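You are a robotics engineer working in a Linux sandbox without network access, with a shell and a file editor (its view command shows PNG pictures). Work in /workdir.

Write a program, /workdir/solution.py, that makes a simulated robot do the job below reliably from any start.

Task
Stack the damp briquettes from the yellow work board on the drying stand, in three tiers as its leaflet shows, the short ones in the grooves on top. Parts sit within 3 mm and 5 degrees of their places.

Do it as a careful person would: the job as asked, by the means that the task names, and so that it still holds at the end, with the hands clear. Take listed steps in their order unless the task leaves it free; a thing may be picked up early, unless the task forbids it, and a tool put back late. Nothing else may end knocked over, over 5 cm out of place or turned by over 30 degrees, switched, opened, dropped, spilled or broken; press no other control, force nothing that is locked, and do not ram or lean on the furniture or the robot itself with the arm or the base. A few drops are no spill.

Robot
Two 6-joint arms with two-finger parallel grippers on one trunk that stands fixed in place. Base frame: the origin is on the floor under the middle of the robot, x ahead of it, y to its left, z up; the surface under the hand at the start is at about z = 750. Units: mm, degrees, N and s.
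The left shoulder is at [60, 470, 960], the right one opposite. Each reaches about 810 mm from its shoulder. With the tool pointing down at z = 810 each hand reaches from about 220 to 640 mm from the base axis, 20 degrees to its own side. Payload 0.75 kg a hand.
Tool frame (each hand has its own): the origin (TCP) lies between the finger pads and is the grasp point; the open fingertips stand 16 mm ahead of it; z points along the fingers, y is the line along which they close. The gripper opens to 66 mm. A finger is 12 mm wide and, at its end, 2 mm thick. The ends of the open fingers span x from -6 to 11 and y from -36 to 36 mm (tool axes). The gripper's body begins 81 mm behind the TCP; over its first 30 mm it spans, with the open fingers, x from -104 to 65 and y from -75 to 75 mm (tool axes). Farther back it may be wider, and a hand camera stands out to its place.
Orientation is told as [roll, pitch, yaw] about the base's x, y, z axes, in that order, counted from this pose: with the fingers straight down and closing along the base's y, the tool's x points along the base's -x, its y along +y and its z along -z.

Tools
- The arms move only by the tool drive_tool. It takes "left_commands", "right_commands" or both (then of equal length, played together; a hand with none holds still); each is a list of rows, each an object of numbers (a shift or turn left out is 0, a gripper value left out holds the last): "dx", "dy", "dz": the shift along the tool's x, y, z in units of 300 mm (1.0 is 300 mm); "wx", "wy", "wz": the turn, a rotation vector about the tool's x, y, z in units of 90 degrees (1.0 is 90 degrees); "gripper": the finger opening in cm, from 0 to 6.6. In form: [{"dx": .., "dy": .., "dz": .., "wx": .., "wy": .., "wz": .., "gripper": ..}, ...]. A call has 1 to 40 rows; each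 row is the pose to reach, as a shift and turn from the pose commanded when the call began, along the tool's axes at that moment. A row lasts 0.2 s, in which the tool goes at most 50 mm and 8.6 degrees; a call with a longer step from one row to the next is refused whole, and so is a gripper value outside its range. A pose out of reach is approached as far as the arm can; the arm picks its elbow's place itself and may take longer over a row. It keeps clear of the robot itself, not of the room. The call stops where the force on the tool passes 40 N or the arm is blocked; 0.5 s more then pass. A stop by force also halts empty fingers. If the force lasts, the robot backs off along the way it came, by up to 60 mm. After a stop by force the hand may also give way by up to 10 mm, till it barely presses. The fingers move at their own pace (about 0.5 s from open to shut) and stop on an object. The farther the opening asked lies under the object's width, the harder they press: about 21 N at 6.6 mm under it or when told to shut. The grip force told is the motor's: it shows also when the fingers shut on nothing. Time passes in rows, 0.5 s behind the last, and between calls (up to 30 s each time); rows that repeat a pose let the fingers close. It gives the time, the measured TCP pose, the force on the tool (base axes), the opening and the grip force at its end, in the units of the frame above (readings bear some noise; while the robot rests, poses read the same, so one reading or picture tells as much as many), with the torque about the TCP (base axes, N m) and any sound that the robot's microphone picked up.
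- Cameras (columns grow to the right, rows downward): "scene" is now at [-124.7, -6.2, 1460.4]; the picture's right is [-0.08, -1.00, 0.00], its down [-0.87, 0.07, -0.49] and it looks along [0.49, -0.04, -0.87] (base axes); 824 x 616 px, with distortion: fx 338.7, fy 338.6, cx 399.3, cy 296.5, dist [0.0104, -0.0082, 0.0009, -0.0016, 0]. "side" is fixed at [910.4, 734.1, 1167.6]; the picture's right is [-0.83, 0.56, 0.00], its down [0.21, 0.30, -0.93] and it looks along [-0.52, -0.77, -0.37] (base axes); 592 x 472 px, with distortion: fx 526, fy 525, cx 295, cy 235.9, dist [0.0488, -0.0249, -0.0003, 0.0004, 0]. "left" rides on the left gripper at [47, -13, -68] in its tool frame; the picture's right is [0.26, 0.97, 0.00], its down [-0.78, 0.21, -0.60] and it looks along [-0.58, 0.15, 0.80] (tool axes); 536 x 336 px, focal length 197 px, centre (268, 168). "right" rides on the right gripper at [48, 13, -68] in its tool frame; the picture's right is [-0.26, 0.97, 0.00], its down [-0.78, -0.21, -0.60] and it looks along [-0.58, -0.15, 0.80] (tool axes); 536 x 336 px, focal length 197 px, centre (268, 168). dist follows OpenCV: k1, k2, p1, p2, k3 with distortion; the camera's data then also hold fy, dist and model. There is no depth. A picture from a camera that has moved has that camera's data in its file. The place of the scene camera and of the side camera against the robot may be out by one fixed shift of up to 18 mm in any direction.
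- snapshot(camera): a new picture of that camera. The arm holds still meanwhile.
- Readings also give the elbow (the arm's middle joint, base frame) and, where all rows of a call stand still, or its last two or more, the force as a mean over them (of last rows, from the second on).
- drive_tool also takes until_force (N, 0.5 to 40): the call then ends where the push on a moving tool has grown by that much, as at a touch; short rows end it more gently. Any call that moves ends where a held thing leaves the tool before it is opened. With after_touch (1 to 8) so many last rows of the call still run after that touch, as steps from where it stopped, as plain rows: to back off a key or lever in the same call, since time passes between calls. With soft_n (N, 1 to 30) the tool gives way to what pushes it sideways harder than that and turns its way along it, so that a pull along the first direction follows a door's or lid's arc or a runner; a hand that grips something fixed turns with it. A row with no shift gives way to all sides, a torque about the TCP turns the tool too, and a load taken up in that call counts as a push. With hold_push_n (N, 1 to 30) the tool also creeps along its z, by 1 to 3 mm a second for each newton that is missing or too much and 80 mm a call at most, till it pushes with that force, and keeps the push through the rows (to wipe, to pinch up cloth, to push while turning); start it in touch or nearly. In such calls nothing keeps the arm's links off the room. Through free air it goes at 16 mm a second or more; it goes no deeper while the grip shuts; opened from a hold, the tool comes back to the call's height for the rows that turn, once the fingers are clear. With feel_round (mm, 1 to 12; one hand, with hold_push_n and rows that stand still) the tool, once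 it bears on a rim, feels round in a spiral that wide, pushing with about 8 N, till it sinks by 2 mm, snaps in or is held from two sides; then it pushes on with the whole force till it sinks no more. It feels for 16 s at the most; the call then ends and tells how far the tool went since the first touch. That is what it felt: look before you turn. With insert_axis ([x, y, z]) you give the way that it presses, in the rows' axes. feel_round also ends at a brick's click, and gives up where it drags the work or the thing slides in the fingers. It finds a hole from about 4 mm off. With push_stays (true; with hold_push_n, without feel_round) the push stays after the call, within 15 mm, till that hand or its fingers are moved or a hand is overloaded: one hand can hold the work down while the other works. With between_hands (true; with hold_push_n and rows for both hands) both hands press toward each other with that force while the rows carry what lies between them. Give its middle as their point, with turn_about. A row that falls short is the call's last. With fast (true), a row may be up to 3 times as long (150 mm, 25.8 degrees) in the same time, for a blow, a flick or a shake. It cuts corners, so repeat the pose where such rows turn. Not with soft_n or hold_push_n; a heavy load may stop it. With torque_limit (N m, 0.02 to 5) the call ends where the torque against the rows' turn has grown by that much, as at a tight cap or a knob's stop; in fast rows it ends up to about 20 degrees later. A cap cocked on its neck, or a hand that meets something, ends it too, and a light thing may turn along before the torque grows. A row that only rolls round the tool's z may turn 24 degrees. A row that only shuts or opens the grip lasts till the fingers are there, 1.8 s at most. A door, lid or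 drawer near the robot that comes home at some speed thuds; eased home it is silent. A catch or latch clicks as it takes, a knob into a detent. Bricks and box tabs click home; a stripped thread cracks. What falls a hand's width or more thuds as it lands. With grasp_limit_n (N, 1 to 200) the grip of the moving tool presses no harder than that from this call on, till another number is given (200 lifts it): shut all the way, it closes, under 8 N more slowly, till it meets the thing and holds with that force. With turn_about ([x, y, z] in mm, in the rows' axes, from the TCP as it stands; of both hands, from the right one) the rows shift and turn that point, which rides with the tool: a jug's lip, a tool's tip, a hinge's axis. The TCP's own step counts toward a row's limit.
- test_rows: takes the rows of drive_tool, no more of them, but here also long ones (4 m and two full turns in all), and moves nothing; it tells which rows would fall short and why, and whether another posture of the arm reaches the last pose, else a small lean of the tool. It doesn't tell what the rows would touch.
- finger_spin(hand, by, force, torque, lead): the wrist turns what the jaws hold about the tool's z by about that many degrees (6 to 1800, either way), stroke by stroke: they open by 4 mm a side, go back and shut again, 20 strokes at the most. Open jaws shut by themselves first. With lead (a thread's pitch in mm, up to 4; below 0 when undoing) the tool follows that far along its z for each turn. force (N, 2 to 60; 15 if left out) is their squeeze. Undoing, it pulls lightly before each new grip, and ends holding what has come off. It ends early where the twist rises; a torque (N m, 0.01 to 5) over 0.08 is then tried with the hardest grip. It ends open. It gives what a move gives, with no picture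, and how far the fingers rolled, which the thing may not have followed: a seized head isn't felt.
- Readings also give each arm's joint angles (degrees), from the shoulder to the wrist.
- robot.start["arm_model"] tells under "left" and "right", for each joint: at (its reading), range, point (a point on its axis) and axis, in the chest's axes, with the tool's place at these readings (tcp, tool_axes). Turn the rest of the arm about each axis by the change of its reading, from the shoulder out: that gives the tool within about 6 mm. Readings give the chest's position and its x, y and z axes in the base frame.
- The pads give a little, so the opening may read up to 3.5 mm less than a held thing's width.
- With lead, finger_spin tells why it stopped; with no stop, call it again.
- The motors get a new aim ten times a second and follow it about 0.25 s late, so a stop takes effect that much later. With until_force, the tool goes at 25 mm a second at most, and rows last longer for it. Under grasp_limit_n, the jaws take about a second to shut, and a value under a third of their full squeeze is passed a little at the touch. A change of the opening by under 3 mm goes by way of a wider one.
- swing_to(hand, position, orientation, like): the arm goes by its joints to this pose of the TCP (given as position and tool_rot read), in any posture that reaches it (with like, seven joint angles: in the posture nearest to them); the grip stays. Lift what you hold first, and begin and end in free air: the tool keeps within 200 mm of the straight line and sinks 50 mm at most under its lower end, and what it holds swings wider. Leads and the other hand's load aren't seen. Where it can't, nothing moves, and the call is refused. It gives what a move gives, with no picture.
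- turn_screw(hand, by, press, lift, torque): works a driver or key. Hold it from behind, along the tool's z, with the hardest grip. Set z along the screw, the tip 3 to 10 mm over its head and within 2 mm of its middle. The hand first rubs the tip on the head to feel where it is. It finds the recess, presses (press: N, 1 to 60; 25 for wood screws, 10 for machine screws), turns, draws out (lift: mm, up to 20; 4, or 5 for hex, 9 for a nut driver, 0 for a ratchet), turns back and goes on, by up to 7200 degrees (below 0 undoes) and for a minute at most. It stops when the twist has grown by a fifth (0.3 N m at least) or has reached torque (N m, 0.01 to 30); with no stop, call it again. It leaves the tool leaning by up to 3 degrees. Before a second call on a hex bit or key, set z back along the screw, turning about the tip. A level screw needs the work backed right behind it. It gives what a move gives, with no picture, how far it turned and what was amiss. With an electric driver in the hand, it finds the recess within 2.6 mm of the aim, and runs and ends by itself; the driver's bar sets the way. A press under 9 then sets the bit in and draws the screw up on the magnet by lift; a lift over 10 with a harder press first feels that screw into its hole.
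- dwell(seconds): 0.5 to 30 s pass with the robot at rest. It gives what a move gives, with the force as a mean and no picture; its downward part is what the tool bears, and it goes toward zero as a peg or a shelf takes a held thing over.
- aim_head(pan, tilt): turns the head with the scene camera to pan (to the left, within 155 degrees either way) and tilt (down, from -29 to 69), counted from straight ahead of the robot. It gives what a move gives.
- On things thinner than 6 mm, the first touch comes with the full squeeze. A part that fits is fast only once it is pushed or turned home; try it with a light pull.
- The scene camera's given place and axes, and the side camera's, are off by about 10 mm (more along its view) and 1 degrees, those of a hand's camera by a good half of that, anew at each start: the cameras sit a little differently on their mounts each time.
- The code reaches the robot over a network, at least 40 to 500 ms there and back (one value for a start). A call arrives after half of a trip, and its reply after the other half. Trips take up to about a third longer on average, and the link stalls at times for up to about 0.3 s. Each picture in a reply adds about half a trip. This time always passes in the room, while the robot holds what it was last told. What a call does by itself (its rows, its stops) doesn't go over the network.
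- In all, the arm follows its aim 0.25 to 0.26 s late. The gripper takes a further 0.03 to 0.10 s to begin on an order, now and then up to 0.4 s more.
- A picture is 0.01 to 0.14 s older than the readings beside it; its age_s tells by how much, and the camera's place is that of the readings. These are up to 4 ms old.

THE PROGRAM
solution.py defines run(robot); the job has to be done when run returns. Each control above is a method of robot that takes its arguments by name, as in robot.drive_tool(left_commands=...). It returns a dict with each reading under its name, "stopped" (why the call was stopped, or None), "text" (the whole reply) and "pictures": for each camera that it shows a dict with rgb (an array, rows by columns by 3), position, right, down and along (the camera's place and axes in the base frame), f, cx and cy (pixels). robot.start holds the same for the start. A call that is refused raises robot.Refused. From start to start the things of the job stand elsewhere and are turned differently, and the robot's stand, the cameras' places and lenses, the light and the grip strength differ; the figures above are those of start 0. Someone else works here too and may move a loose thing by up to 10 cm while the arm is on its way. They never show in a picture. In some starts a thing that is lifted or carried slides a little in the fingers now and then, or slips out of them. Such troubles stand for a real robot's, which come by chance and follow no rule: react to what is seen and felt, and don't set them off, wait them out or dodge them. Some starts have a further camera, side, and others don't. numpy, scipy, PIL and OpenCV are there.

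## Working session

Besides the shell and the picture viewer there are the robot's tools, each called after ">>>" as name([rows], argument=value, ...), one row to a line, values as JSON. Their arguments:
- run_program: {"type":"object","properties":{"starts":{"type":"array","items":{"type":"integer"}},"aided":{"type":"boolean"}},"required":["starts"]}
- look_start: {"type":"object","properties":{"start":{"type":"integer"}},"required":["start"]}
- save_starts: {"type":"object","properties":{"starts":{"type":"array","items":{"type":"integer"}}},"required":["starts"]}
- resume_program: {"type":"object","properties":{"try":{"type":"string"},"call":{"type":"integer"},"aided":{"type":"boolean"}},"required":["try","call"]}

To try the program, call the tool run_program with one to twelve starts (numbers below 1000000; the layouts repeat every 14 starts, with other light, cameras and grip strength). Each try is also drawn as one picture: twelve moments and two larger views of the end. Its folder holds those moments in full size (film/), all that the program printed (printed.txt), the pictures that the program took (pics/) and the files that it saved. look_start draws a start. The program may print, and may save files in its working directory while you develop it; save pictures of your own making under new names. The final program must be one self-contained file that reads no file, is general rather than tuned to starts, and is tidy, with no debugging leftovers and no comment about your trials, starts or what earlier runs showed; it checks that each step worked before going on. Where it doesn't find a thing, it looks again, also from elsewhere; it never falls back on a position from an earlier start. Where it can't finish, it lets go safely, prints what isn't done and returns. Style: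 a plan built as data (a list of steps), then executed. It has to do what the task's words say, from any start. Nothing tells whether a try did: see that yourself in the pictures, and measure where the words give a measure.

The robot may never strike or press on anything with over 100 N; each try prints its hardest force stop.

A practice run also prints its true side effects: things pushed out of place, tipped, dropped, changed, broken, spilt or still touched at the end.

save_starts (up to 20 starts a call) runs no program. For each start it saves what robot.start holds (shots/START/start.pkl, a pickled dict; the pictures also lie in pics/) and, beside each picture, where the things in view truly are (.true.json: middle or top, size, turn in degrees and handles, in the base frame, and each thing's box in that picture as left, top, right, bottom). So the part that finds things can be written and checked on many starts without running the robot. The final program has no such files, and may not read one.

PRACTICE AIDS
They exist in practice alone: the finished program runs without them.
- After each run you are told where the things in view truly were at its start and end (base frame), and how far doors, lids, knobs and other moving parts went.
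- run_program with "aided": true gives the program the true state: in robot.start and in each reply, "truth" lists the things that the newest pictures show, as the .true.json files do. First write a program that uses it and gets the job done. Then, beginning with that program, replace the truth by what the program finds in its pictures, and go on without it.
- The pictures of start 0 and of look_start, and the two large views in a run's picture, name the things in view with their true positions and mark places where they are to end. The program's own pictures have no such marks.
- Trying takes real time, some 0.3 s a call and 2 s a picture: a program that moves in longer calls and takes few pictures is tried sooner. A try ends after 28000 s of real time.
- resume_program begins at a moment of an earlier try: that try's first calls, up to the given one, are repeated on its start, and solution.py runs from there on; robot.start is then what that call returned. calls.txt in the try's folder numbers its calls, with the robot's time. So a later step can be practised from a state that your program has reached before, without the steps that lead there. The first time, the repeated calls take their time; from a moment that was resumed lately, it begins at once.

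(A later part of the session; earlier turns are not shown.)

>>> run_program(starts=[208,311,312,313,314,315,316,317,318,319,321,322], aided=true)

```text
start 208: the program ran to its end; ended at 1122 s after 565 calls; force stops 0; side effects: none; picture: runs/023_start208/film.png
truly, at the start (base frame, mm): long damp briquette middle [324.0, 279.0, 776.0], turned -92.0 degrees; long damp briquette middle [380.0, 279.0, 776.0], turned 90.0 degrees; long damp briquette middle [436.0, 279.0, 776.0], turned -88.0 degrees; long damp briquette middle [492.0, 279.0, 776.0], turned -91.0 degrees; notched rail middle [473.0, 59.0, 794.0], turned -90.0 degrees; notched rail middle [520.0, 59.0, 794.0], turned -90.0 degrees; long damp briquette middle [548.0, 279.0, 776.0], turned 91.0 degrees; long damp briquette middle [604.0, 279.0, 776.0], turned -92.0 degrees; long damp briquette middle [324.0, -161.0, 776.0], turned -90.0 degrees; long damp briquette middle [380.0, -161.0, 776.0], turned 92.0 degrees; notched rail middle [567.0, 59.0, 794.0], turned -90.0 degrees; notched rail middle [599.0, 19.0, 794.0], turned -89.0 degrees; long damp briquette middle [436.0, -161.0, 776.0], turned -91.0 degrees; long damp briquette middle [492.0, -161.0, 776.0], turned -89.0 degrees; long damp briquette middle [548.0, -161.0, 776.0], turned 88.0 degrees; long damp briquette middle [692.0, -159.0, 767.0], turned -117.0 degrees
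truly, at the end (base frame, mm): long damp briquette middle [368.0, 141.0, 804.0], turned 1.0 degrees; long damp briquette middle [369.0, 86.0, 804.0], turned -179.0 degrees; long damp briquette middle [369.0, 32.0, 804.0], turned 1.0 degrees; long damp briquette middle [369.0, 139.0, 860.0], turned 1.0 degrees; notched rail middle [341.0, 58.0, 822.0], turned -90.0 degrees; notched rail middle [398.0, 58.0, 822.0], turned -90.0 degrees; long damp briquette middle [369.0, 86.0, 860.0], turned -179.0 degrees; long damp briquette middle [370.0, 32.0, 860.0], turned 1.0 degrees; long damp briquette middle [369.0, -21.0, 804.0], turned -179.0 degrees; long damp briquette middle [370.0, -23.0, 916.0], turned 0.0 degrees; notched rail middle [398.0, 58.0, 878.0], turned -90.0 degrees; notched rail middle [341.0, 58.0, 878.0], turned 90.0 degrees; long damp briquette middle [369.0, 86.0, 916.0], turned -180.0 degrees; long damp briquette middle [368.0, -23.0, 860.0], turned -180.0 degrees; long damp briquette middle [371.0, 32.0, 916.0], turned 0.0 degrees; long damp briquette middle [368.0, 140.0, 916.0], turned -179.0 degrees
447 third tier: the long briquette does not sit in its place
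521 outer grooves: the right arm has no free way
522 outer grooves: the right arm has no free way
555 All briquettes are stacked.

start 311: the program ran to its end; ended at 1012 s after 624 calls; force stops 0; side effects: none; picture: runs/023_start311/film.png
truly, at the start (base frame, mm): long damp briquette middle [252.0, 430.0, 776.0], turned -81.0 degrees; long damp briquette middle [330.0, 379.0, 776.0], turned 90.0 degrees; long damp briquette middle [386.0, 379.0, 776.0], turned -88.0 degrees; long damp briquette middle [424.0, 438.0, 776.0], turned -89.0 degrees; notched rail middle [423.0, 159.0, 794.0], turned -90.0 degrees; notched rail middle [470.0, 159.0, 794.0], turned -90.0 degrees; long damp briquette middle [498.0, 379.0, 776.0], turned 91.0 degrees; long damp briquette middle [554.0, 379.0, 776.0], turned -92.0 degrees; long damp briquette middle [274.0, -61.0, 776.0], turned -90.0 degrees; long damp briquette middle [330.0, -61.0, 776.0], turned 92.0 degrees; notched rail middle [517.0, 159.0, 794.0], turned -90.0 degrees; notched rail middle [580.0, 175.0, 794.0], turned 93.0 degrees; long damp briquette middle [386.0, -61.0, 776.0], turned -91.0 degrees; long damp briquette middle [442.0, -61.0, 776.0], turned -89.0 degrees; long damp briquette middle [498.0, -61.0, 776.0], turned 88.0 degrees; long damp briquette middle [665.0, -75.0, 767.0], turned -31.0 degrees
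truly, at the end (base frame, mm): long damp briquette middle [319.0, 132.0, 860.0], turned -179.0 degrees; long damp briquette middle [318.0, 240.0, 804.0], turned -180.0 degrees; long damp briquette middle [318.0, 186.0, 804.0], turned 1.0 degrees; long damp briquette middle [320.0, 240.0, 860.0], turned 0.0 degrees; notched rail middle [292.0, 159.0, 822.0], turned -90.0 degrees; notched rail middle [347.0, 158.0, 822.0], turned -90.0 degrees; long damp briquette middle [320.0, 133.0, 804.0], turned -179.0 degrees; long damp briquette middle [319.0, 79.0, 804.0], turned 1.0 degrees; long damp briquette middle [318.0, 187.0, 860.0], turned 0.0 degrees; long damp briquette middle [319.0, 186.0, 916.0], turned -179.0 degrees; notched rail middle [291.0, 159.0, 878.0], turned -90.0 degrees; notched rail middle [347.0, 159.0, 878.0], turned -90.0 degrees; long damp briquette middle [319.0, 78.0, 916.0], turned 0.0 degrees; long damp briquette middle [318.0, 79.0, 860.0], turned -179.0 degrees; long damp briquette middle [319.0, 239.0, 916.0], turned 0.0 degrees; long damp briquette middle [319.0, 131.0, 916.0], turned -179.0 degrees
353 third tier: the long briquette does not sit in its place
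472 third tier: the long briquette does not sit in its place
614 All briquettes are stacked.

start 312: the program ran to its end; ended at 1395 s after 681 calls; force stops 0; side effects: none; picture: runs/023_start312/film.png
truly, at the start (base frame, mm): long damp briquette middle [346.0, 293.0, 776.0], turned 79.0 degrees; long damp briquette middle [430.0, 279.0, 776.0], turned 90.0 degrees; long damp briquette middle [486.0, 279.0, 776.0], turned -88.0 degrees; long damp briquette middle [542.0, 279.0, 776.0], turned -91.0 degrees; notched rail middle [523.0, 59.0, 794.0], turned -90.0 degrees; notched rail middle [570.0, 59.0, 794.0], turned -90.0 degrees; long damp briquette middle [598.0, 279.0, 776.0], turned 91.0 degrees; long damp briquette middle [654.0, 279.0, 776.0], turned -92.0 degrees; long damp briquette middle [374.0, -161.0, 776.0], turned -90.0 degrees; long damp briquette middle [430.0, -161.0, 776.0], turned 92.0 degrees; notched rail middle [617.0, 59.0, 794.0], turned -90.0 degrees; notched rail middle [664.0, 59.0, 794.0], turned -90.0 degrees; long damp briquette middle [486.0, -161.0, 776.0], turned -91.0 degrees; long damp briquette middle [558.0, -148.0, 776.0], turned -152.0 degrees; long damp briquette middle [739.0, -181.0, 767.0], turned -60.0 degrees; long damp briquette middle [654.0, -161.0, 776.0], turned -90.0 degrees
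truly, at the end (base frame, mm): long damp briquette middle [419.0, 32.0, 804.0], turned -179.0 degrees; long damp briquette middle [418.0, 140.0, 804.0], turned -179.0 degrees; long damp briquette middle [418.0, 87.0, 804.0], turned 0.0 degrees; long damp briquette middle [419.0, 140.0, 860.0], turned 0.0 degrees; notched rail middle [447.0, 59.0, 822.0], turned -90.0 degrees; notched rail middle [391.0, 59.0, 822.0], turned -90.0 degrees; long damp briquette middle [419.0, 86.0, 860.0], turned -179.0 degrees; long damp briquette middle [418.0, 33.0, 860.0], turned 0.0 degrees; long damp briquette middle [420.0, -22.0, 804.0], turned 1.0 degrees; long damp briquette middle [419.0, 140.0, 916.0], turned 0.0 degrees; notched rail middle [391.0, 59.0, 878.0], turned 90.0 degrees; notched rail middle [448.0, 58.0, 878.0], turned 90.0 degrees; long damp briquette middle [419.0, -22.0, 916.0], turned -180.0 degrees; long damp briquette middle [419.0, -22.0, 860.0], turned -179.0 degrees; long damp briquette middle [419.0, 31.0, 916.0], turned -180.0 degrees; long damp briquette middle [417.0, 87.0, 916.0], turned 180.0 degrees
422 third tier: the long briquette does not sit in its place
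502 third tier: the right arm was stopped: stopped in row 13 (right hand): the held thing left the tool; the commanded pose is now the measured one
522 third tier: the long briquette does not sit in its place
671 All briquettes are stacked.

start 313: the program ran to its end; ended at 1007 s after 609 calls; force stops 0; side effects: none; picture: runs/023_start313/film.png
truly, at the start (base frame, mm): long damp briquette middle [274.0, 279.0, 776.0], turned -92.0 degrees; long damp briquette middle [330.0, 279.0, 776.0], turned 90.0 degrees; long damp briquette middle [386.0, 279.0, 776.0], turned -88.0 degrees; long damp briquette middle [442.0, 279.0, 776.0], turned -91.0 degrees; notched rail middle [423.0, 59.0, 794.0], turned -90.0 degrees; notched rail middle [470.0, 59.0, 794.0], turned -90.0 degrees; long damp briquette middle [498.0, 279.0, 776.0], turned 91.0 degrees; long damp briquette middle [554.0, 279.0, 776.0], turned -92.0 degrees; long damp briquette middle [279.0, -236.0, 776.0], turned 3.0 degrees; long damp briquette middle [264.0, -147.0, 776.0], turned -20.0 degrees; notched rail middle [517.0, 59.0, 794.0], turned -90.0 degrees; notched rail middle [564.0, 59.0, 794.0], turned -90.0 degrees; long damp briquette middle [386.0, -161.0, 776.0], turned -91.0 degrees; long damp briquette middle [442.0, -161.0, 776.0], turned -89.0 degrees; long damp briquette middle [521.0, -158.0, 776.0], turned 148.0 degrees; long damp briquette middle [680.0, -166.0, 767.0], turned -127.0 degrees
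truly, at the end (base frame, mm): long damp briquette middle [319.0, 140.0, 916.0], turned -179.0 degrees; long damp briquette middle [317.0, 86.0, 804.0], turned -179.0 degrees; long damp briquette middle [318.0, 32.0, 804.0], turned 1.0 degrees; long damp briquette middle [320.0, 141.0, 860.0], turned 1.0 degrees; notched rail middle [291.0, 59.0, 822.0], turned -90.0 degrees; notched rail middle [347.0, 60.0, 822.0], turned 90.0 degrees; long damp briquette middle [318.0, 87.0, 860.0], turned -179.0 degrees; long damp briquette middle [318.0, 32.0, 860.0], turned 1.0 degrees; long damp briquette middle [320.0, 140.0, 804.0], turned 0.0 degrees; long damp briquette middle [319.0, 32.0, 916.0], turned -179.0 degrees; notched rail middle [291.0, 59.0, 878.0], turned 90.0 degrees; notched rail middle [347.0, 59.0, 878.0], turned -90.0 degrees; long damp briquette middle [319.0, -21.0, 804.0], turned 1.0 degrees; long damp briquette middle [318.0, -23.0, 860.0], turned -179.0 degrees; long damp briquette middle [319.0, -23.0, 916.0], turned -179.0 degrees; long damp briquette middle [319.0, 86.0, 916.0], turned -180.0 degrees
39 first tier: the long briquette does not sit in its place
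112 first tier: the long briquette does not sit in its place
333 second tier: the long briquette does not sit in its place
599 All briquettes are stacked.

start 314: the program ran to its end; ended at 879 s after 550 calls; force stops 0; side effects: none; picture: runs/023_start314/film.png
truly, at the start (base frame, mm): long damp briquette middle [274.0, 279.0, 776.0], turned -92.0 degrees; long damp briquette middle [330.0, 279.0, 776.0], turned 90.0 degrees; long damp briquette middle [386.0, 279.0, 776.0], turned -88.0 degrees; long damp briquette middle [442.0, 279.0, 776.0], turned -91.0 degrees; notched rail middle [423.0, 59.0, 794.0], turned -90.0 degrees; notched rail middle [470.0, 59.0, 794.0], turned -90.0 degrees; long damp briquette middle [498.0, 279.0, 776.0], turned 91.0 degrees; long damp briquette middle [546.0, 339.0, 776.0], turned 112.0 degrees; long damp briquette middle [253.0, -218.0, 776.0], turned -76.0 degrees; long damp briquette middle [330.0, -161.0, 776.0], turned 92.0 degrees; notched rail middle [627.0, -89.0, 785.0], turned 90.0 degrees; notched rail middle [532.0, 47.0, 794.0], turned 84.0 degrees; long damp briquette middle [386.0, -161.0, 776.0], turned -91.0 degrees; long damp briquette middle [442.0, -161.0, 776.0], turned -89.0 degrees; long damp briquette middle [498.0, -161.0, 776.0], turned 88.0 degrees; long damp briquette middle [554.0, -161.0, 776.0], turned -90.0 degrees
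truly, at the end (base frame, mm): long damp briquette middle [318.0, 86.0, 860.0], turned -179.0 degrees; long damp briquette middle [319.0, 139.0, 804.0], turned -180.0 degrees; long damp briquette middle [318.0, 86.0, 804.0], turned 0.0 degrees; long damp briquette middle [320.0, 140.0, 860.0], turned 1.0 degrees; notched rail middle [291.0, 59.0, 822.0], turned -90.0 degrees; notched rail middle [347.0, 58.0, 822.0], turned -90.0 degrees; long damp briquette middle [320.0, 33.0, 804.0], turned -179.0 degrees; long damp briquette middle [319.0, 139.0, 916.0], turned 0.0 degrees; long damp briquette middle [319.0, 85.0, 916.0], turned 180.0 degrees; long damp briquette middle [320.0, -22.0, 804.0], turned 1.0 degrees; notched rail middle [291.0, 58.0, 878.0], turned 90.0 degrees; notched rail middle [348.0, 58.0, 878.0], turned 90.0 degrees; long damp briquette middle [319.0, -22.0, 916.0], turned 1.0 degrees; long damp briquette middle [318.0, -22.0, 860.0], turned -180.0 degrees; long damp briquette middle [319.0, 33.0, 860.0], turned 0.0 degrees; long damp briquette middle [318.0, 32.0, 916.0], turned -180.0 degrees
540 All briquettes are stacked.

start 315: the program ran to its end; ended at 1194 s after 621 calls; force stops 0; side effects: none; picture: runs/023_start315/film.png
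truly, at the start (base frame, mm): long damp briquette middle [274.0, 329.0, 776.0], turned -92.0 degrees; long damp briquette middle [330.0, 329.0, 776.0], turned 90.0 degrees; long damp briquette middle [386.0, 329.0, 776.0], turned -88.0 degrees; long damp briquette middle [442.0, 329.0, 776.0], turned -91.0 degrees; notched rail middle [423.0, 109.0, 794.0], turned -90.0 degrees; notched rail middle [470.0, 109.0, 794.0], turned -90.0 degrees; long damp briquette middle [610.0, 213.0, 767.0], turned 92.0 degrees; long damp briquette middle [513.0, 341.0, 776.0], turned 103.0 degrees; long damp briquette middle [274.0, -111.0, 776.0], turned -90.0 degrees; long damp briquette middle [330.0, -111.0, 776.0], turned 92.0 degrees; notched rail middle [517.0, 109.0, 794.0], turned -90.0 degrees; notched rail middle [564.0, 109.0, 794.0], turned -90.0 degrees; long damp briquette middle [386.0, -111.0, 776.0], turned -91.0 degrees; long damp briquette middle [442.0, -111.0, 776.0], turned -89.0 degrees; long damp briquette middle [629.0, -65.0, 767.0], turned -79.0 degrees; long damp briquette middle [622.0, -166.0, 772.0], turned 6.0 degrees
truly, at the end (base frame, mm): long damp briquette middle [318.0, 190.0, 860.0], turned -179.0 degrees; long damp briquette middle [320.0, 28.0, 804.0], turned -179.0 degrees; long damp briquette middle [318.0, 136.0, 804.0], turned 1.0 degrees; long damp briquette middle [319.0, 83.0, 804.0], turned 1.0 degrees; notched rail middle [291.0, 110.0, 822.0], turned -90.0 degrees; notched rail middle [347.0, 109.0, 822.0], turned -90.0 degrees; long damp briquette middle [319.0, 190.0, 916.0], turned -179.0 degrees; long damp briquette middle [319.0, 190.0, 804.0], turned -180.0 degrees; long damp briquette middle [319.0, 28.0, 916.0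], turned -179.0 degrees; long damp briquette middle [319.0, 136.0, 860.0], turned 0.0 degrees; notched rail middle [291.0, 109.0, 878.0], turned 90.0 degrees; notched rail middle [347.0, 109.0, 878.0], turned 90.0 degrees; long damp briquette middle [320.0, 29.0, 860.0], turned -179.0 degrees; long damp briquette middle [319.0, 83.0, 860.0], turned -179.0 degrees; long damp briquette middle [318.0, 82.0, 916.0], turned -180.0 degrees; long damp briquette middle [319.0, 136.0, 916.0], turned -179.0 degrees
274 second tier: the long briquette does not sit in its place
504 middle groove: it is not clear how the short briquette sits in the hand
528 middle groove: it is not clear how the short briquette sits in the hand
611 All briquettes are stacked.

start 316: the program ran to its end; ended at 949 s after 524 calls; force stops 0; side effects: none; picture: runs/023_start316/film.png
truly, at the start (base frame, mm): long damp briquette middle [274.0, 279.0, 776.0], turned -92.0 degrees; long damp briquette middle [330.0, 279.0, 776.0], turned 90.0 degrees; long damp briquette middle [386.0, 279.0, 776.0], turned -88.0 degrees; long damp briquette middle [428.0, 335.0, 776.0], turned -100.0 degrees; notched rail middle [423.0, 59.0, 794.0], turned -90.0 degrees; notched rail middle [470.0, 59.0, 794.0], turned -90.0 degrees; long damp briquette middle [579.0, 191.0, 776.0], turned 165.0 degrees; long damp briquette middle [511.0, 276.0, 776.0], turned 136.0 degrees; long damp briquette middle [274.0, -161.0, 776.0], turned -90.0 degrees; long damp briquette middle [265.0, -359.0, 767.0], turned 75.0 degrees; notched rail middle [517.0, 59.0, 794.0], turned -90.0 degrees; notched rail middle [611.0, 0.0, 785.0], turned -88.0 degrees; long damp briquette middle [310.0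, -126.0, 776.0], turned -92.0 degrees; long damp briquette middle [407.0, -147.0, 776.0], turned 59.0 degrees; long damp briquette middle [498.0, -161.0, 776.0], turned 88.0 degrees; long damp briquette middle [554.0, -161.0, 776.0], turned -90.0 degrees
truly, at the end (base frame, mm): long damp briquette middle [319.0, 86.0, 860.0], turned -180.0 degrees; long damp briquette middle [319.0, 85.0, 804.0], turned -179.0 degrees; long damp briquette middle [320.0, 32.0, 804.0], turned 1.0 degrees; long damp briquette middle [320.0, 141.0, 860.0], turned 0.0 degrees; notched rail middle [291.0, 58.0, 822.0], turned -90.0 degrees; notched rail middle [347.0, 59.0, 822.0], turned 90.0 degrees; long damp briquette middle [318.0, 140.0, 916.0], turned 179.0 degrees; long damp briquette middle [319.0, 140.0, 804.0], turned -180.0 degrees; long damp briquette middle [318.0, 32.0, 916.0], turned -180.0 degrees; long damp briquette middle [319.0, 32.0, 860.0], turned -179.0 degrees; notched rail middle [290.0, 59.0, 878.0], turned 90.0 degrees; notched rail middle [347.0, 59.0, 878.0], turned 90.0 degrees; long damp briquette middle [318.0, 86.0, 916.0], turned -180.0 degrees; long damp briquette middle [319.0, -22.0, 804.0], turned 1.0 degrees; long damp briquette middle [319.0, -22.0, 860.0], turned 1.0 degrees; long damp briquette middle [319.0, -22.0, 916.0], turned -180.0 degrees
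514 All briquettes are stacked.

start 317: the program ran to its end; ended at 849 s after 509 calls; force stops 0; side effects: none; picture: runs/023_start317/film.png
truly, at the start (base frame, mm): long damp briquette middle [245.0, 261.0, 776.0], turned 86.0 degrees; long damp briquette middle [330.0, 229.0, 776.0], turned 90.0 degrees; long damp briquette middle [386.0, 229.0, 776.0], turned -88.0 degrees; long damp briquette middle [442.0, 229.0, 776.0], turned -91.0 degrees; notched rail middle [423.0, 9.0, 794.0], turned -90.0 degrees; notched rail middle [470.0, 9.0, 794.0], turned -90.0 degrees; long damp briquette middle [498.0, 229.0, 776.0], turned 91.0 degrees; long damp briquette middle [561.0, 238.0, 776.0], turned 76.0 degrees; long damp briquette middle [274.0, -211.0, 776.0], turned -90.0 degrees; long damp briquette middle [330.0, -211.0, 776.0], turned 92.0 degrees; notched rail middle [517.0, 9.0, 794.0], turned -90.0 degrees; notched rail middle [564.0, 9.0, 794.0], turned -90.0 degrees; long damp briquette middle [386.0, -211.0, 776.0], turned -91.0 degrees; long damp briquette middle [442.0, -211.0, 776.0], turned -89.0 degrees; long damp briquette middle [658.0, -224.0, 767.0], turned -2.0 degrees; long damp briquette middle [615.0, -14.0, 767.0], turned -80.0 degrees
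truly, at the end (base frame, mm): long damp briquette middle [319.0, 36.0, 916.0], turned 0.0 degrees; long damp briquette middle [319.0, 90.0, 804.0], turned -179.0 degrees; long damp briquette middle [317.0, 36.0, 804.0], turned 0.0 degrees; long damp briquette middle [319.0, 36.0, 860.0], turned 1.0 degrees; notched rail middle [291.0, 8.0, 822.0], turned -90.0 degrees; notched rail middle [347.0, 8.0, 822.0], turned -90.0 degrees; long damp briquette middle [318.0, 90.0, 860.0], turned -179.0 degrees; long damp briquette middle [319.0, 90.0, 916.0], turned -180.0 degrees; long damp briquette middle [320.0, -72.0, 804.0], turned -179.0 degrees; long damp briquette middle [318.0, -18.0, 804.0], turned 0.0 degrees; notched rail middle [348.0, 8.0, 878.0], turned -90.0 degrees; notched rail middle [291.0, 8.0, 878.0], turned -90.0 degrees; long damp briquette middle [319.0, -18.0, 860.0], turned 1.0 degrees; long damp briquette middle [318.0, -72.0, 860.0], turned -179.0 degrees; long damp briquette middle [320.0, -73.0, 916.0], turned 0.0 degrees; long damp briquette middle [318.0, -19.0, 916.0], turned 1.0 degrees
111 first tier: the long briquette does not sit in its place
499 All briquettes are stacked.

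start 318: the program ran to its end; ended at 1217 s after 585 calls; force stops 0; side effects: none; picture: runs/023_start318/film.png
truly, at the start (base frame, mm): long damp briquette middle [274.0, 329.0, 776.0], turned -92.0 degrees; long damp briquette middle [330.0, 329.0, 776.0], turned 90.0 degrees; long damp briquette middle [386.0, 329.0, 776.0], turned -88.0 degrees; long damp briquette middle [442.0, 329.0, 776.0], turned -91.0 degrees; notched rail middle [423.0, 109.0, 794.0], turned -90.0 degrees; notched rail middle [470.0, 109.0, 794.0], turned -90.0 degrees; long damp briquette middle [485.0, 329.0, 776.0], turned -87.0 degrees; long damp briquette middle [552.0, 349.0, 776.0], turned 62.0 degrees; long damp briquette middle [292.0, -112.0, 776.0], turned -162.0 degrees; long damp briquette middle [280.0, -314.0, 767.0], turned -40.0 degrees; notched rail middle [517.0, 109.0, 794.0], turned -90.0 degrees; notched rail middle [564.0, 109.0, 794.0], turned -90.0 degrees; long damp briquette middle [386.0, -111.0, 776.0], turned -91.0 degrees; long damp briquette middle [442.0, -111.0, 776.0], turned -89.0 degrees; long damp briquette middle [498.0, -111.0, 776.0], turned 88.0 degrees; long damp briquette middle [670.0, -163.0, 767.0], turned 65.0 degrees
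truly, at the end (base frame, mm): long damp briquette middle [319.0, 189.0, 804.0], turned 1.0 degrees; long damp briquette middle [319.0, 82.0, 804.0], turned -179.0 degrees; long damp briquette middle [318.0, 136.0, 804.0], turned 0.0 degrees; long damp briquette middle [319.0, 135.0, 860.0], turned 1.0 degrees; notched rail middle [291.0, 108.0, 822.0], turned -90.0 degrees; notched rail middle [348.0, 109.0, 822.0], turned -90.0 degrees; long damp briquette middle [319.0, 190.0, 860.0], turned 1.0 degrees; long damp briquette middle [320.0, 28.0, 804.0], turned -180.0 degrees; long damp briquette middle [318.0, 136.0, 916.0], turned -179.0 degrees; long damp briquette middle [320.0, 28.0, 860.0], turned -179.0 degrees; notched rail middle [290.0, 109.0, 878.0], turned 90.0 degrees; notched rail middle [347.0, 109.0, 878.0], turned 90.0 degrees; long damp briquette middle [319.0, 190.0, 916.0], turned -180.0 degrees; long damp briquette middle [320.0, 82.0, 860.0], turned 0.0 degrees; long damp briquette middle [317.0, 27.0, 916.0], turned 1.0 degrees; long damp briquette middle [319.0, 82.0, 916.0], turned -1.0 degrees
427 third tier: the long briquette does not sit in its place
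510 outer grooves: the short briquette is not where it seemed to be
523 outer grooves: something is in the way of the hand that reaches for the short briquette
529 outer grooves: no hand reaches a short briquette
535 outer grooves: no hand reaches a short briquette
541 outer grooves: no hand reaches a short briquette
547 outer grooves: no hand reaches a short briquette
553 outer grooves: no hand reaches a short briquette
559 outer grooves: no hand reaches a short briquette
565 outer grooves: no hand reaches a short briquette
571 outer grooves: no hand reaches a short briquette
577 outer grooves: no hand reaches a short briquette
583 outer grooves: no hand reaches a short briquette
583 Stopped: the outer grooves makes no headway.
585 Not done: outer grooves.

start 319: the program ran to its end; ended at 1065 s after 568 calls; force stops 0; side effects: none; picture: runs/023_start319/film.png
truly, at the start (base frame, mm): long damp briquette middle [262.0, 420.0, 776.0], turned -94.0 degrees; long damp briquette middle [330.0, 379.0, 776.0], turned 90.0 degrees; long damp briquette middle [386.0, 379.0, 776.0], turned -88.0 degrees; long damp briquette middle [442.0, 379.0, 776.0], turned -91.0 degrees; notched rail middle [423.0, 159.0, 794.0], turned -90.0 degrees; notched rail middle [470.0, 159.0, 794.0], turned -90.0 degrees; long damp briquette middle [498.0, 379.0, 776.0], turned 91.0 degrees; long damp briquette middle [556.0, 424.0, 776.0], turned -114.0 degrees; long damp briquette middle [274.0, -61.0, 776.0], turned -90.0 degrees; long damp briquette middle [330.0, -61.0, 776.0], turned 92.0 degrees; notched rail middle [517.0, 159.0, 794.0], turned -90.0 degrees; notched rail middle [564.0, 159.0, 794.0], turned -90.0 degrees; long damp briquette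 middle [386.0, -61.0, 776.0], turned -91.0 degrees; long damp briquette middle [442.0, -61.0, 776.0], turned -89.0 degrees; long damp briquette middle [498.0, -61.0, 776.0], turned 88.0 degrees; long damp briquette middle [679.0, -72.0, 767.0], turned 166.0 degrees
truly, at the end (base frame, mm): long damp briquette middle [319.0, 131.0, 860.0], turned -179.0 degrees; long damp briquette middle [319.0, 240.0, 804.0], turned -180.0 degrees; long damp briquette middle [319.0, 187.0, 804.0], turned 1.0 degrees; long damp briquette middle [320.0, 132.0, 804.0], turned 1.0 degrees; notched rail middle [290.0, 159.0, 822.0], turned -90.0 degrees; notched rail middle [347.0, 159.0, 822.0], turned -90.0 degrees; long damp briquette middle [319.0, 78.0, 804.0], turned -179.0 degrees; long damp briquette middle [319.0, 240.0, 860.0], turned -179.0 degrees; long damp briquette middle [319.0, 186.0, 860.0], turned 1.0 degrees; long damp briquette middle [319.0, 241.0, 916.0], turned -179.0 degrees; notched rail middle [291.0, 159.0, 878.0], turned -90.0 degrees; notched rail middle [347.0, 159.0, 878.0], turned 90.0 degrees; long damp briquette middle [319.0, 78.0, 916.0], turned 0.0 degrees; long damp briquette middle [319.0, 78.0, 860.0], turned 180.0 degrees; long damp briquette middle [320.0, 186.0, 916.0], turned 0.0 degrees; long damp briquette middle [319.0, 132.0, 916.0], turned 0.0 degrees
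483 outer grooves: it is not clear how the short briquette sits in the hand
560 All briquettes are stacked.

start 321: the program ran to its end; ended at 1307 s after 695 calls; force stops 0; side effects: none; picture: runs/023_start321/film.png
truly, at the start (base frame, mm): long damp briquette middle [274.0, 279.0, 776.0], turned -92.0 degrees; long damp briquette middle [330.0, 279.0, 776.0], turned 90.0 degrees; long damp briquette middle [386.0, 279.0, 776.0], turned -88.0 degrees; long damp briquette middle [442.0, 279.0, 776.0], turned -91.0 degrees; notched rail middle [423.0, 59.0, 794.0], turned -90.0 degrees; notched rail middle [470.0, 59.0, 794.0], turned -90.0 degrees; long damp briquette middle [498.0, 279.0, 776.0], turned 91.0 degrees; long damp briquette middle [554.0, 279.0, 776.0], turned -92.0 degrees; long damp briquette middle [274.0, -161.0, 776.0], turned -90.0 degrees; long damp briquette middle [330.0, -161.0, 776.0], turned 92.0 degrees; notched rail middle [517.0, 59.0, 794.0], turned -90.0 degrees; notched rail middle [637.0, 77.0, 763.0], turned -95.0 degrees; long damp briquette middle [386.0, -161.0, 776.0], turned -91.0 degrees; long damp briquette middle [442.0, -161.0, 776.0], turned -89.0 degrees; long damp briquette middle [498.0, -161.0, 776.0], turned 88.0 degrees; long damp briquette middle [621.0, -174.0, 772.0], turned -151.0 degrees
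truly, at the end (base frame, mm): long damp briquette middle [320.0, 32.0, 860.0], turned -179.0 degrees; long damp briquette middle [319.0, 139.0, 804.0], turned -180.0 degrees; long damp briquette middle [319.0, 86.0, 804.0], turned 1.0 degrees; long damp briquette middle [318.0, 33.0, 804.0], turned 1.0 degrees; notched rail middle [291.0, 60.0, 822.0], turned -90.0 degrees; notched rail middle [346.0, 60.0, 822.0], turned 90.0 degrees; long damp briquette middle [319.0, 141.0, 860.0], turned -179.0 degrees; long damp briquette middle [318.0, 86.0, 860.0], turned 1.0 degrees; long damp briquette middle [320.0, -21.0, 804.0], turned -179.0 degrees; long damp briquette middle [320.0, 32.0, 916.0], turned 0.0 degrees; notched rail middle [291.0, 60.0, 878.0], turned 90.0 degrees; notched rail middle [347.0, 60.0, 878.0], turned 90.0 degrees; long damp briquette middle [320.0, 87.0, 916.0], turned 0.0 degrees; long damp briquette middle [318.0, -22.0, 860.0], turned -179.0 degrees; long damp briquette middle [318.0, -22.0, 916.0], turned 0.0 degrees; long damp briquette middle [319.0, 141.0, 916.0], turned -180.0 degrees
313 second pair of rails: the left arm was stopped: its fingers are empty
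557 outer grooves: it is not clear how the short briquette sits in the hand
582 outer grooves: it is not clear how the short briquette sits in the hand
601 outer grooves: the short briquette is not where it seemed to be
620 outer grooves: the short briquette is not where it seemed to be
650 outer grooves: it is not clear how the short briquette sits in the hand
685 All briquettes are stacked.

start 322: the program ran to its end; ended at 1157 s after 649 calls; force stops 0; side effects: none; picture: runs/023_start322/film.png
truly, at the start (base frame, mm): long damp briquette middle [274.0, 329.0, 776.0], turned -92.0 degrees; long damp briquette middle [330.0, 329.0, 776.0], turned 90.0 degrees; long damp briquette middle [386.0, 329.0, 776.0], turned -88.0 degrees; long damp briquette middle [442.0, 329.0, 776.0], turned -91.0 degrees; notched rail middle [423.0, 109.0, 794.0], turned -90.0 degrees; notched rail middle [470.0, 109.0, 794.0], turned -90.0 degrees; long damp briquette middle [498.0, 329.0, 776.0], turned 91.0 degrees; long damp briquette middle [554.0, 329.0, 776.0], turned -92.0 degrees; long damp briquette middle [274.0, -111.0, 776.0], turned -90.0 degrees; long damp briquette middle [330.0, -111.0, 776.0], turned 92.0 degrees; notched rail middle [557.0, 113.0, 794.0], turned -88.0 degrees; notched rail middle [641.0, -24.0, 785.0], turned -91.0 degrees; long damp briquette middle [386.0, -111.0, 776.0], turned -91.0 degrees; long damp briquette middle [305.0, -321.0, 767.0], turned -68.0 degrees; long damp briquette middle [498.0, -111.0, 776.0], turned 88.0 degrees; long damp briquette middle [554.0, -111.0, 776.0], turned -90.0 degrees
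truly, at the end (base frame, mm): long damp briquette middle [318.0, 190.0, 804.0], turned 1.0 degrees; long damp briquette middle [320.0, 83.0, 804.0], turned -179.0 degrees; long damp briquette middle [319.0, 136.0, 804.0], turned 1.0 degrees; long damp briquette middle [319.0, 190.0, 860.0], turned 1.0 degrees; notched rail middle [291.0, 109.0, 822.0], turned -90.0 degrees; notched rail middle [347.0, 109.0, 822.0], turned -90.0 degrees; long damp briquette middle [319.0, 28.0, 804.0], turned -179.0 degrees; long damp briquette middle [318.0, 137.0, 860.0], turned 1.0 degrees; long damp briquette middle [318.0, 136.0, 916.0], turned -179.0 degrees; long damp briquette middle [320.0, 27.0, 916.0], turned 1.0 degrees; notched rail middle [290.0, 109.0, 878.0], turned 90.0 degrees; notched rail middle [347.0, 110.0, 878.0], turned 90.0 degrees; long damp briquette middle [318.0, 82.0, 860.0], turned -180.0 degrees; long damp briquette middle [321.0, 28.0, 860.0], turned 1.0 degrees; long damp briquette middle [320.0, 192.0, 917.0], turned 0.0 degrees; long damp briquette middle [319.0, 82.0, 916.0], turned -180.0 degrees
367 third tier: the long briquette does not sit in its place
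458 third tier: the long briquette does not sit in its place
533 middle groove: it is not clear how the short briquette sits in the hand
639 All briquettes are stacked.
```

```bash
cd /workdir && cp -r src src_023 && awk '$1>=494 && $1<=536' runs/023_start318/log.txt | grep -v "drive" | cut -c1-210
```

```text
497 928   fit#321 step -0.1 0.1 0.1 0.0 0.0 0.0 | bo100/81 RA98/40 RA94/31 LO91/23 LO100/28 SH82/9 0.3s
497 928    inhand 87/54 at 55.4 -0.4 181.5 | 3.6 -0.2 6.8 axis -0.001 -1.000 -0.000 up 0.21 0.00 -0.98 w 54.6
501 932   fit#322 step -0.0 -0.2 0.1 0.0 -0.0 0.0 | bo100/79 RA95/39 RA93/28 LO91/22 LO100/29 SH78/9 0.4s
501 932    inhand 87/54 at 54.3 -0.0 181.6 | 3.6 -0.2 6.8 axis -0.001 -1.000 -0.000 up 0.21 0.00 -0.98 w 54.6
502 934    grip (62.6,) 62.4 0.0
504 937   fit#323 step -0.2 0.1 -0.2 0.0 -0.0 0.0 | bo100/86 RA92/47 RA96/40 LO96/26 LO92/40 SH84/15 sh87/34 0.5s
504 937 PLACED SH 0.2 -0.2 -1.3 0.4d lags -0.22 -0.14 -0.36 -0.13 0.03 -0.07 0.09 -0.10 0.01 0.22 0.28 -0.04
506 945 SCENE
507 945 SURVEY [0, 1, 0] cpu 105
507 945 TAKE right short 641 -33 768 hd 81  z 0.51 0.42 -0.75 grip -3.2 0.0 13.2 q 36 80 26 6 35 -54
510 958   fit#326 step 0.6 0.5 0.1 -0.1 0.1 -0.0 | bo100/23 sh42/48 0.1s
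510 958 PRINT outer grooves: the short briquette is not where it seemed to be
512 967 SCENE
513 967 SURVEY [0, 0, 0] cpu 110
516 976   fit#332 step 0.2 0.1 0.0 -0.0 0.0 -0.0 | bo100/88 0.0s
516 976 TAKE right short 635 -33 767 hd -87  z 0.41 0.52 -0.75 grip 9.8 0.0 9.4 q 33 79 28 24 37 99
519 985   fit#334 step 0.1 0.3 -0.0 -0.0 0.0 0.0 | bo100/49 sh76/51 0.0s
521 988   fit#339 step -0.1 -0.1 0.1 0.0 -0.0 0.0 | bo100/23 sh81/68 0.0s
523 992 PRINT outer grooves: something is in the way of the hand that reaches for the short briquette
525 1001 SCENE
526 1001 SURVEY [0, 1, 0] cpu 117
529 1012   fit#342 step 0.3 -0.1 -0.0 0.0 0.0 -0.0 | bo100/46 sh63/49 0.0s
529 1012 PRINT outer grooves: no hand reaches a short briquette
531 1024 SCENE
532 1024 SURVEY [0, 1, 0] cpu 123
535 1034   fit#344 step -0.2 0.1 -0.3 -0.0 -0.0 -0.0 | bo100/50 sh71/48 0.0s
535 1034 PRINT outer grooves: no hand reaches a short briquette
```

View /workdir/runs/023_start318/film.png

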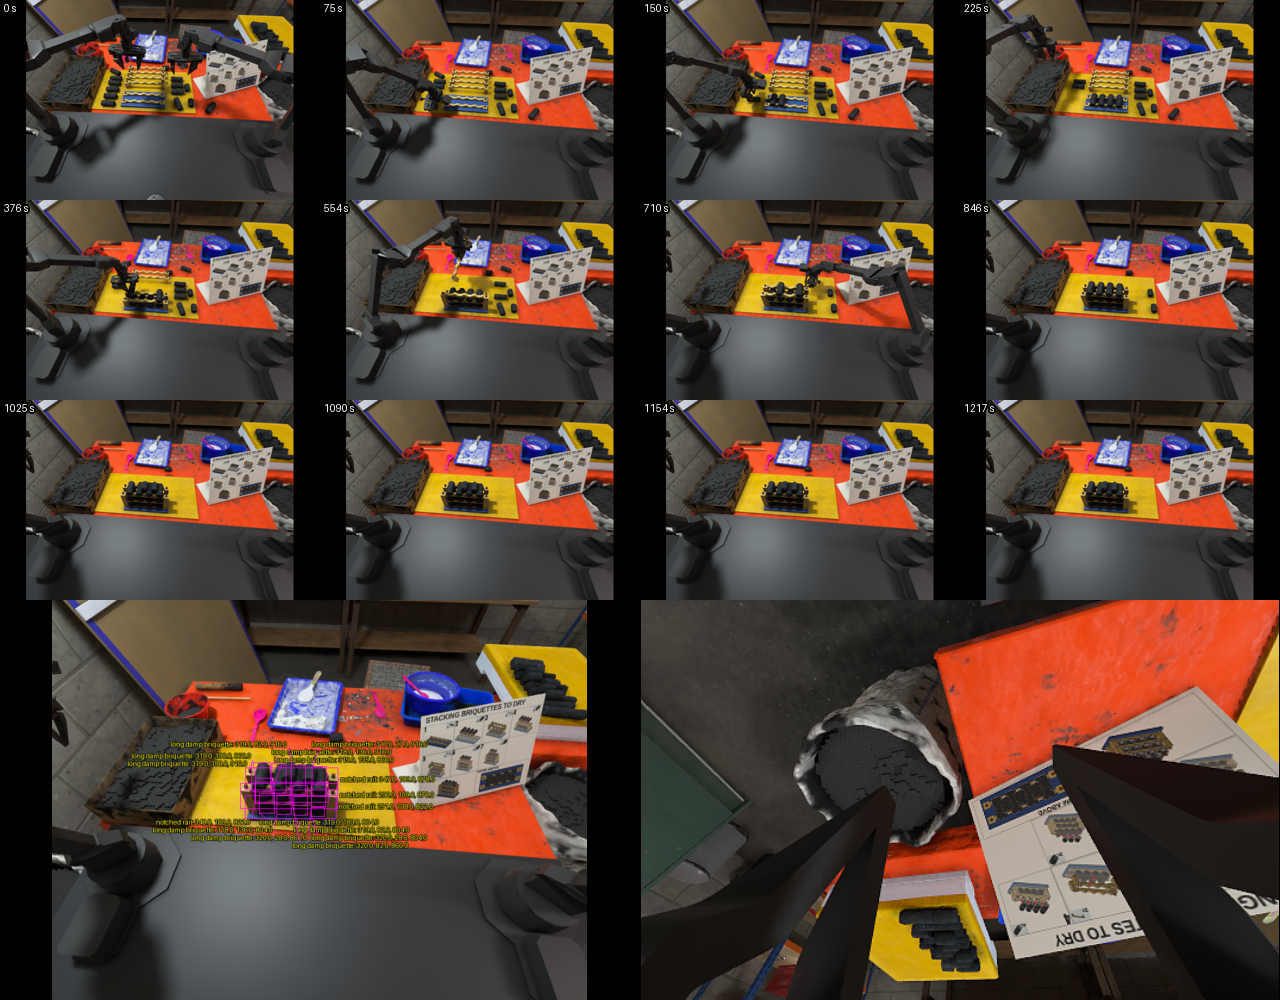

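```bash
cd /workdir; ls; ls src; wc -l src/*; ls runs | tail -30
```

```text
build.py
pics
runs
shots
solution.py
src
src_009
src_011
src_014
src_015
src_016
src_017
src_018
src_020
src_021
src_023
start0
tmp
a_geom.py
b_shapes.py
c2_search.py
c_view.py
d_arm.py
e_world.py
f_plan.py
g_job.py
  189 src/a_geom.py
   50 src/b_shapes.py
  107 src/c2_search.py
  267 src/c_view.py
  247 src/d_arm.py
  230 src/e_world.py
  289 src/f_plan.py
  465 src/g_job.py
 1844 total
021_start206
021_start207
021_start208
021_start209
021_start210
021_start211
022_start208
022_start300
022_start301
022_start302
022_start303
022_start304
022_start305
022_start306
022_start307
022_start308
022_start309
022_start310
023_start208
023_start311
023_start312
023_start313
023_start314
023_start315
023_start316
023_start317
023_start318
023_start319
023_start321
023_start322
```

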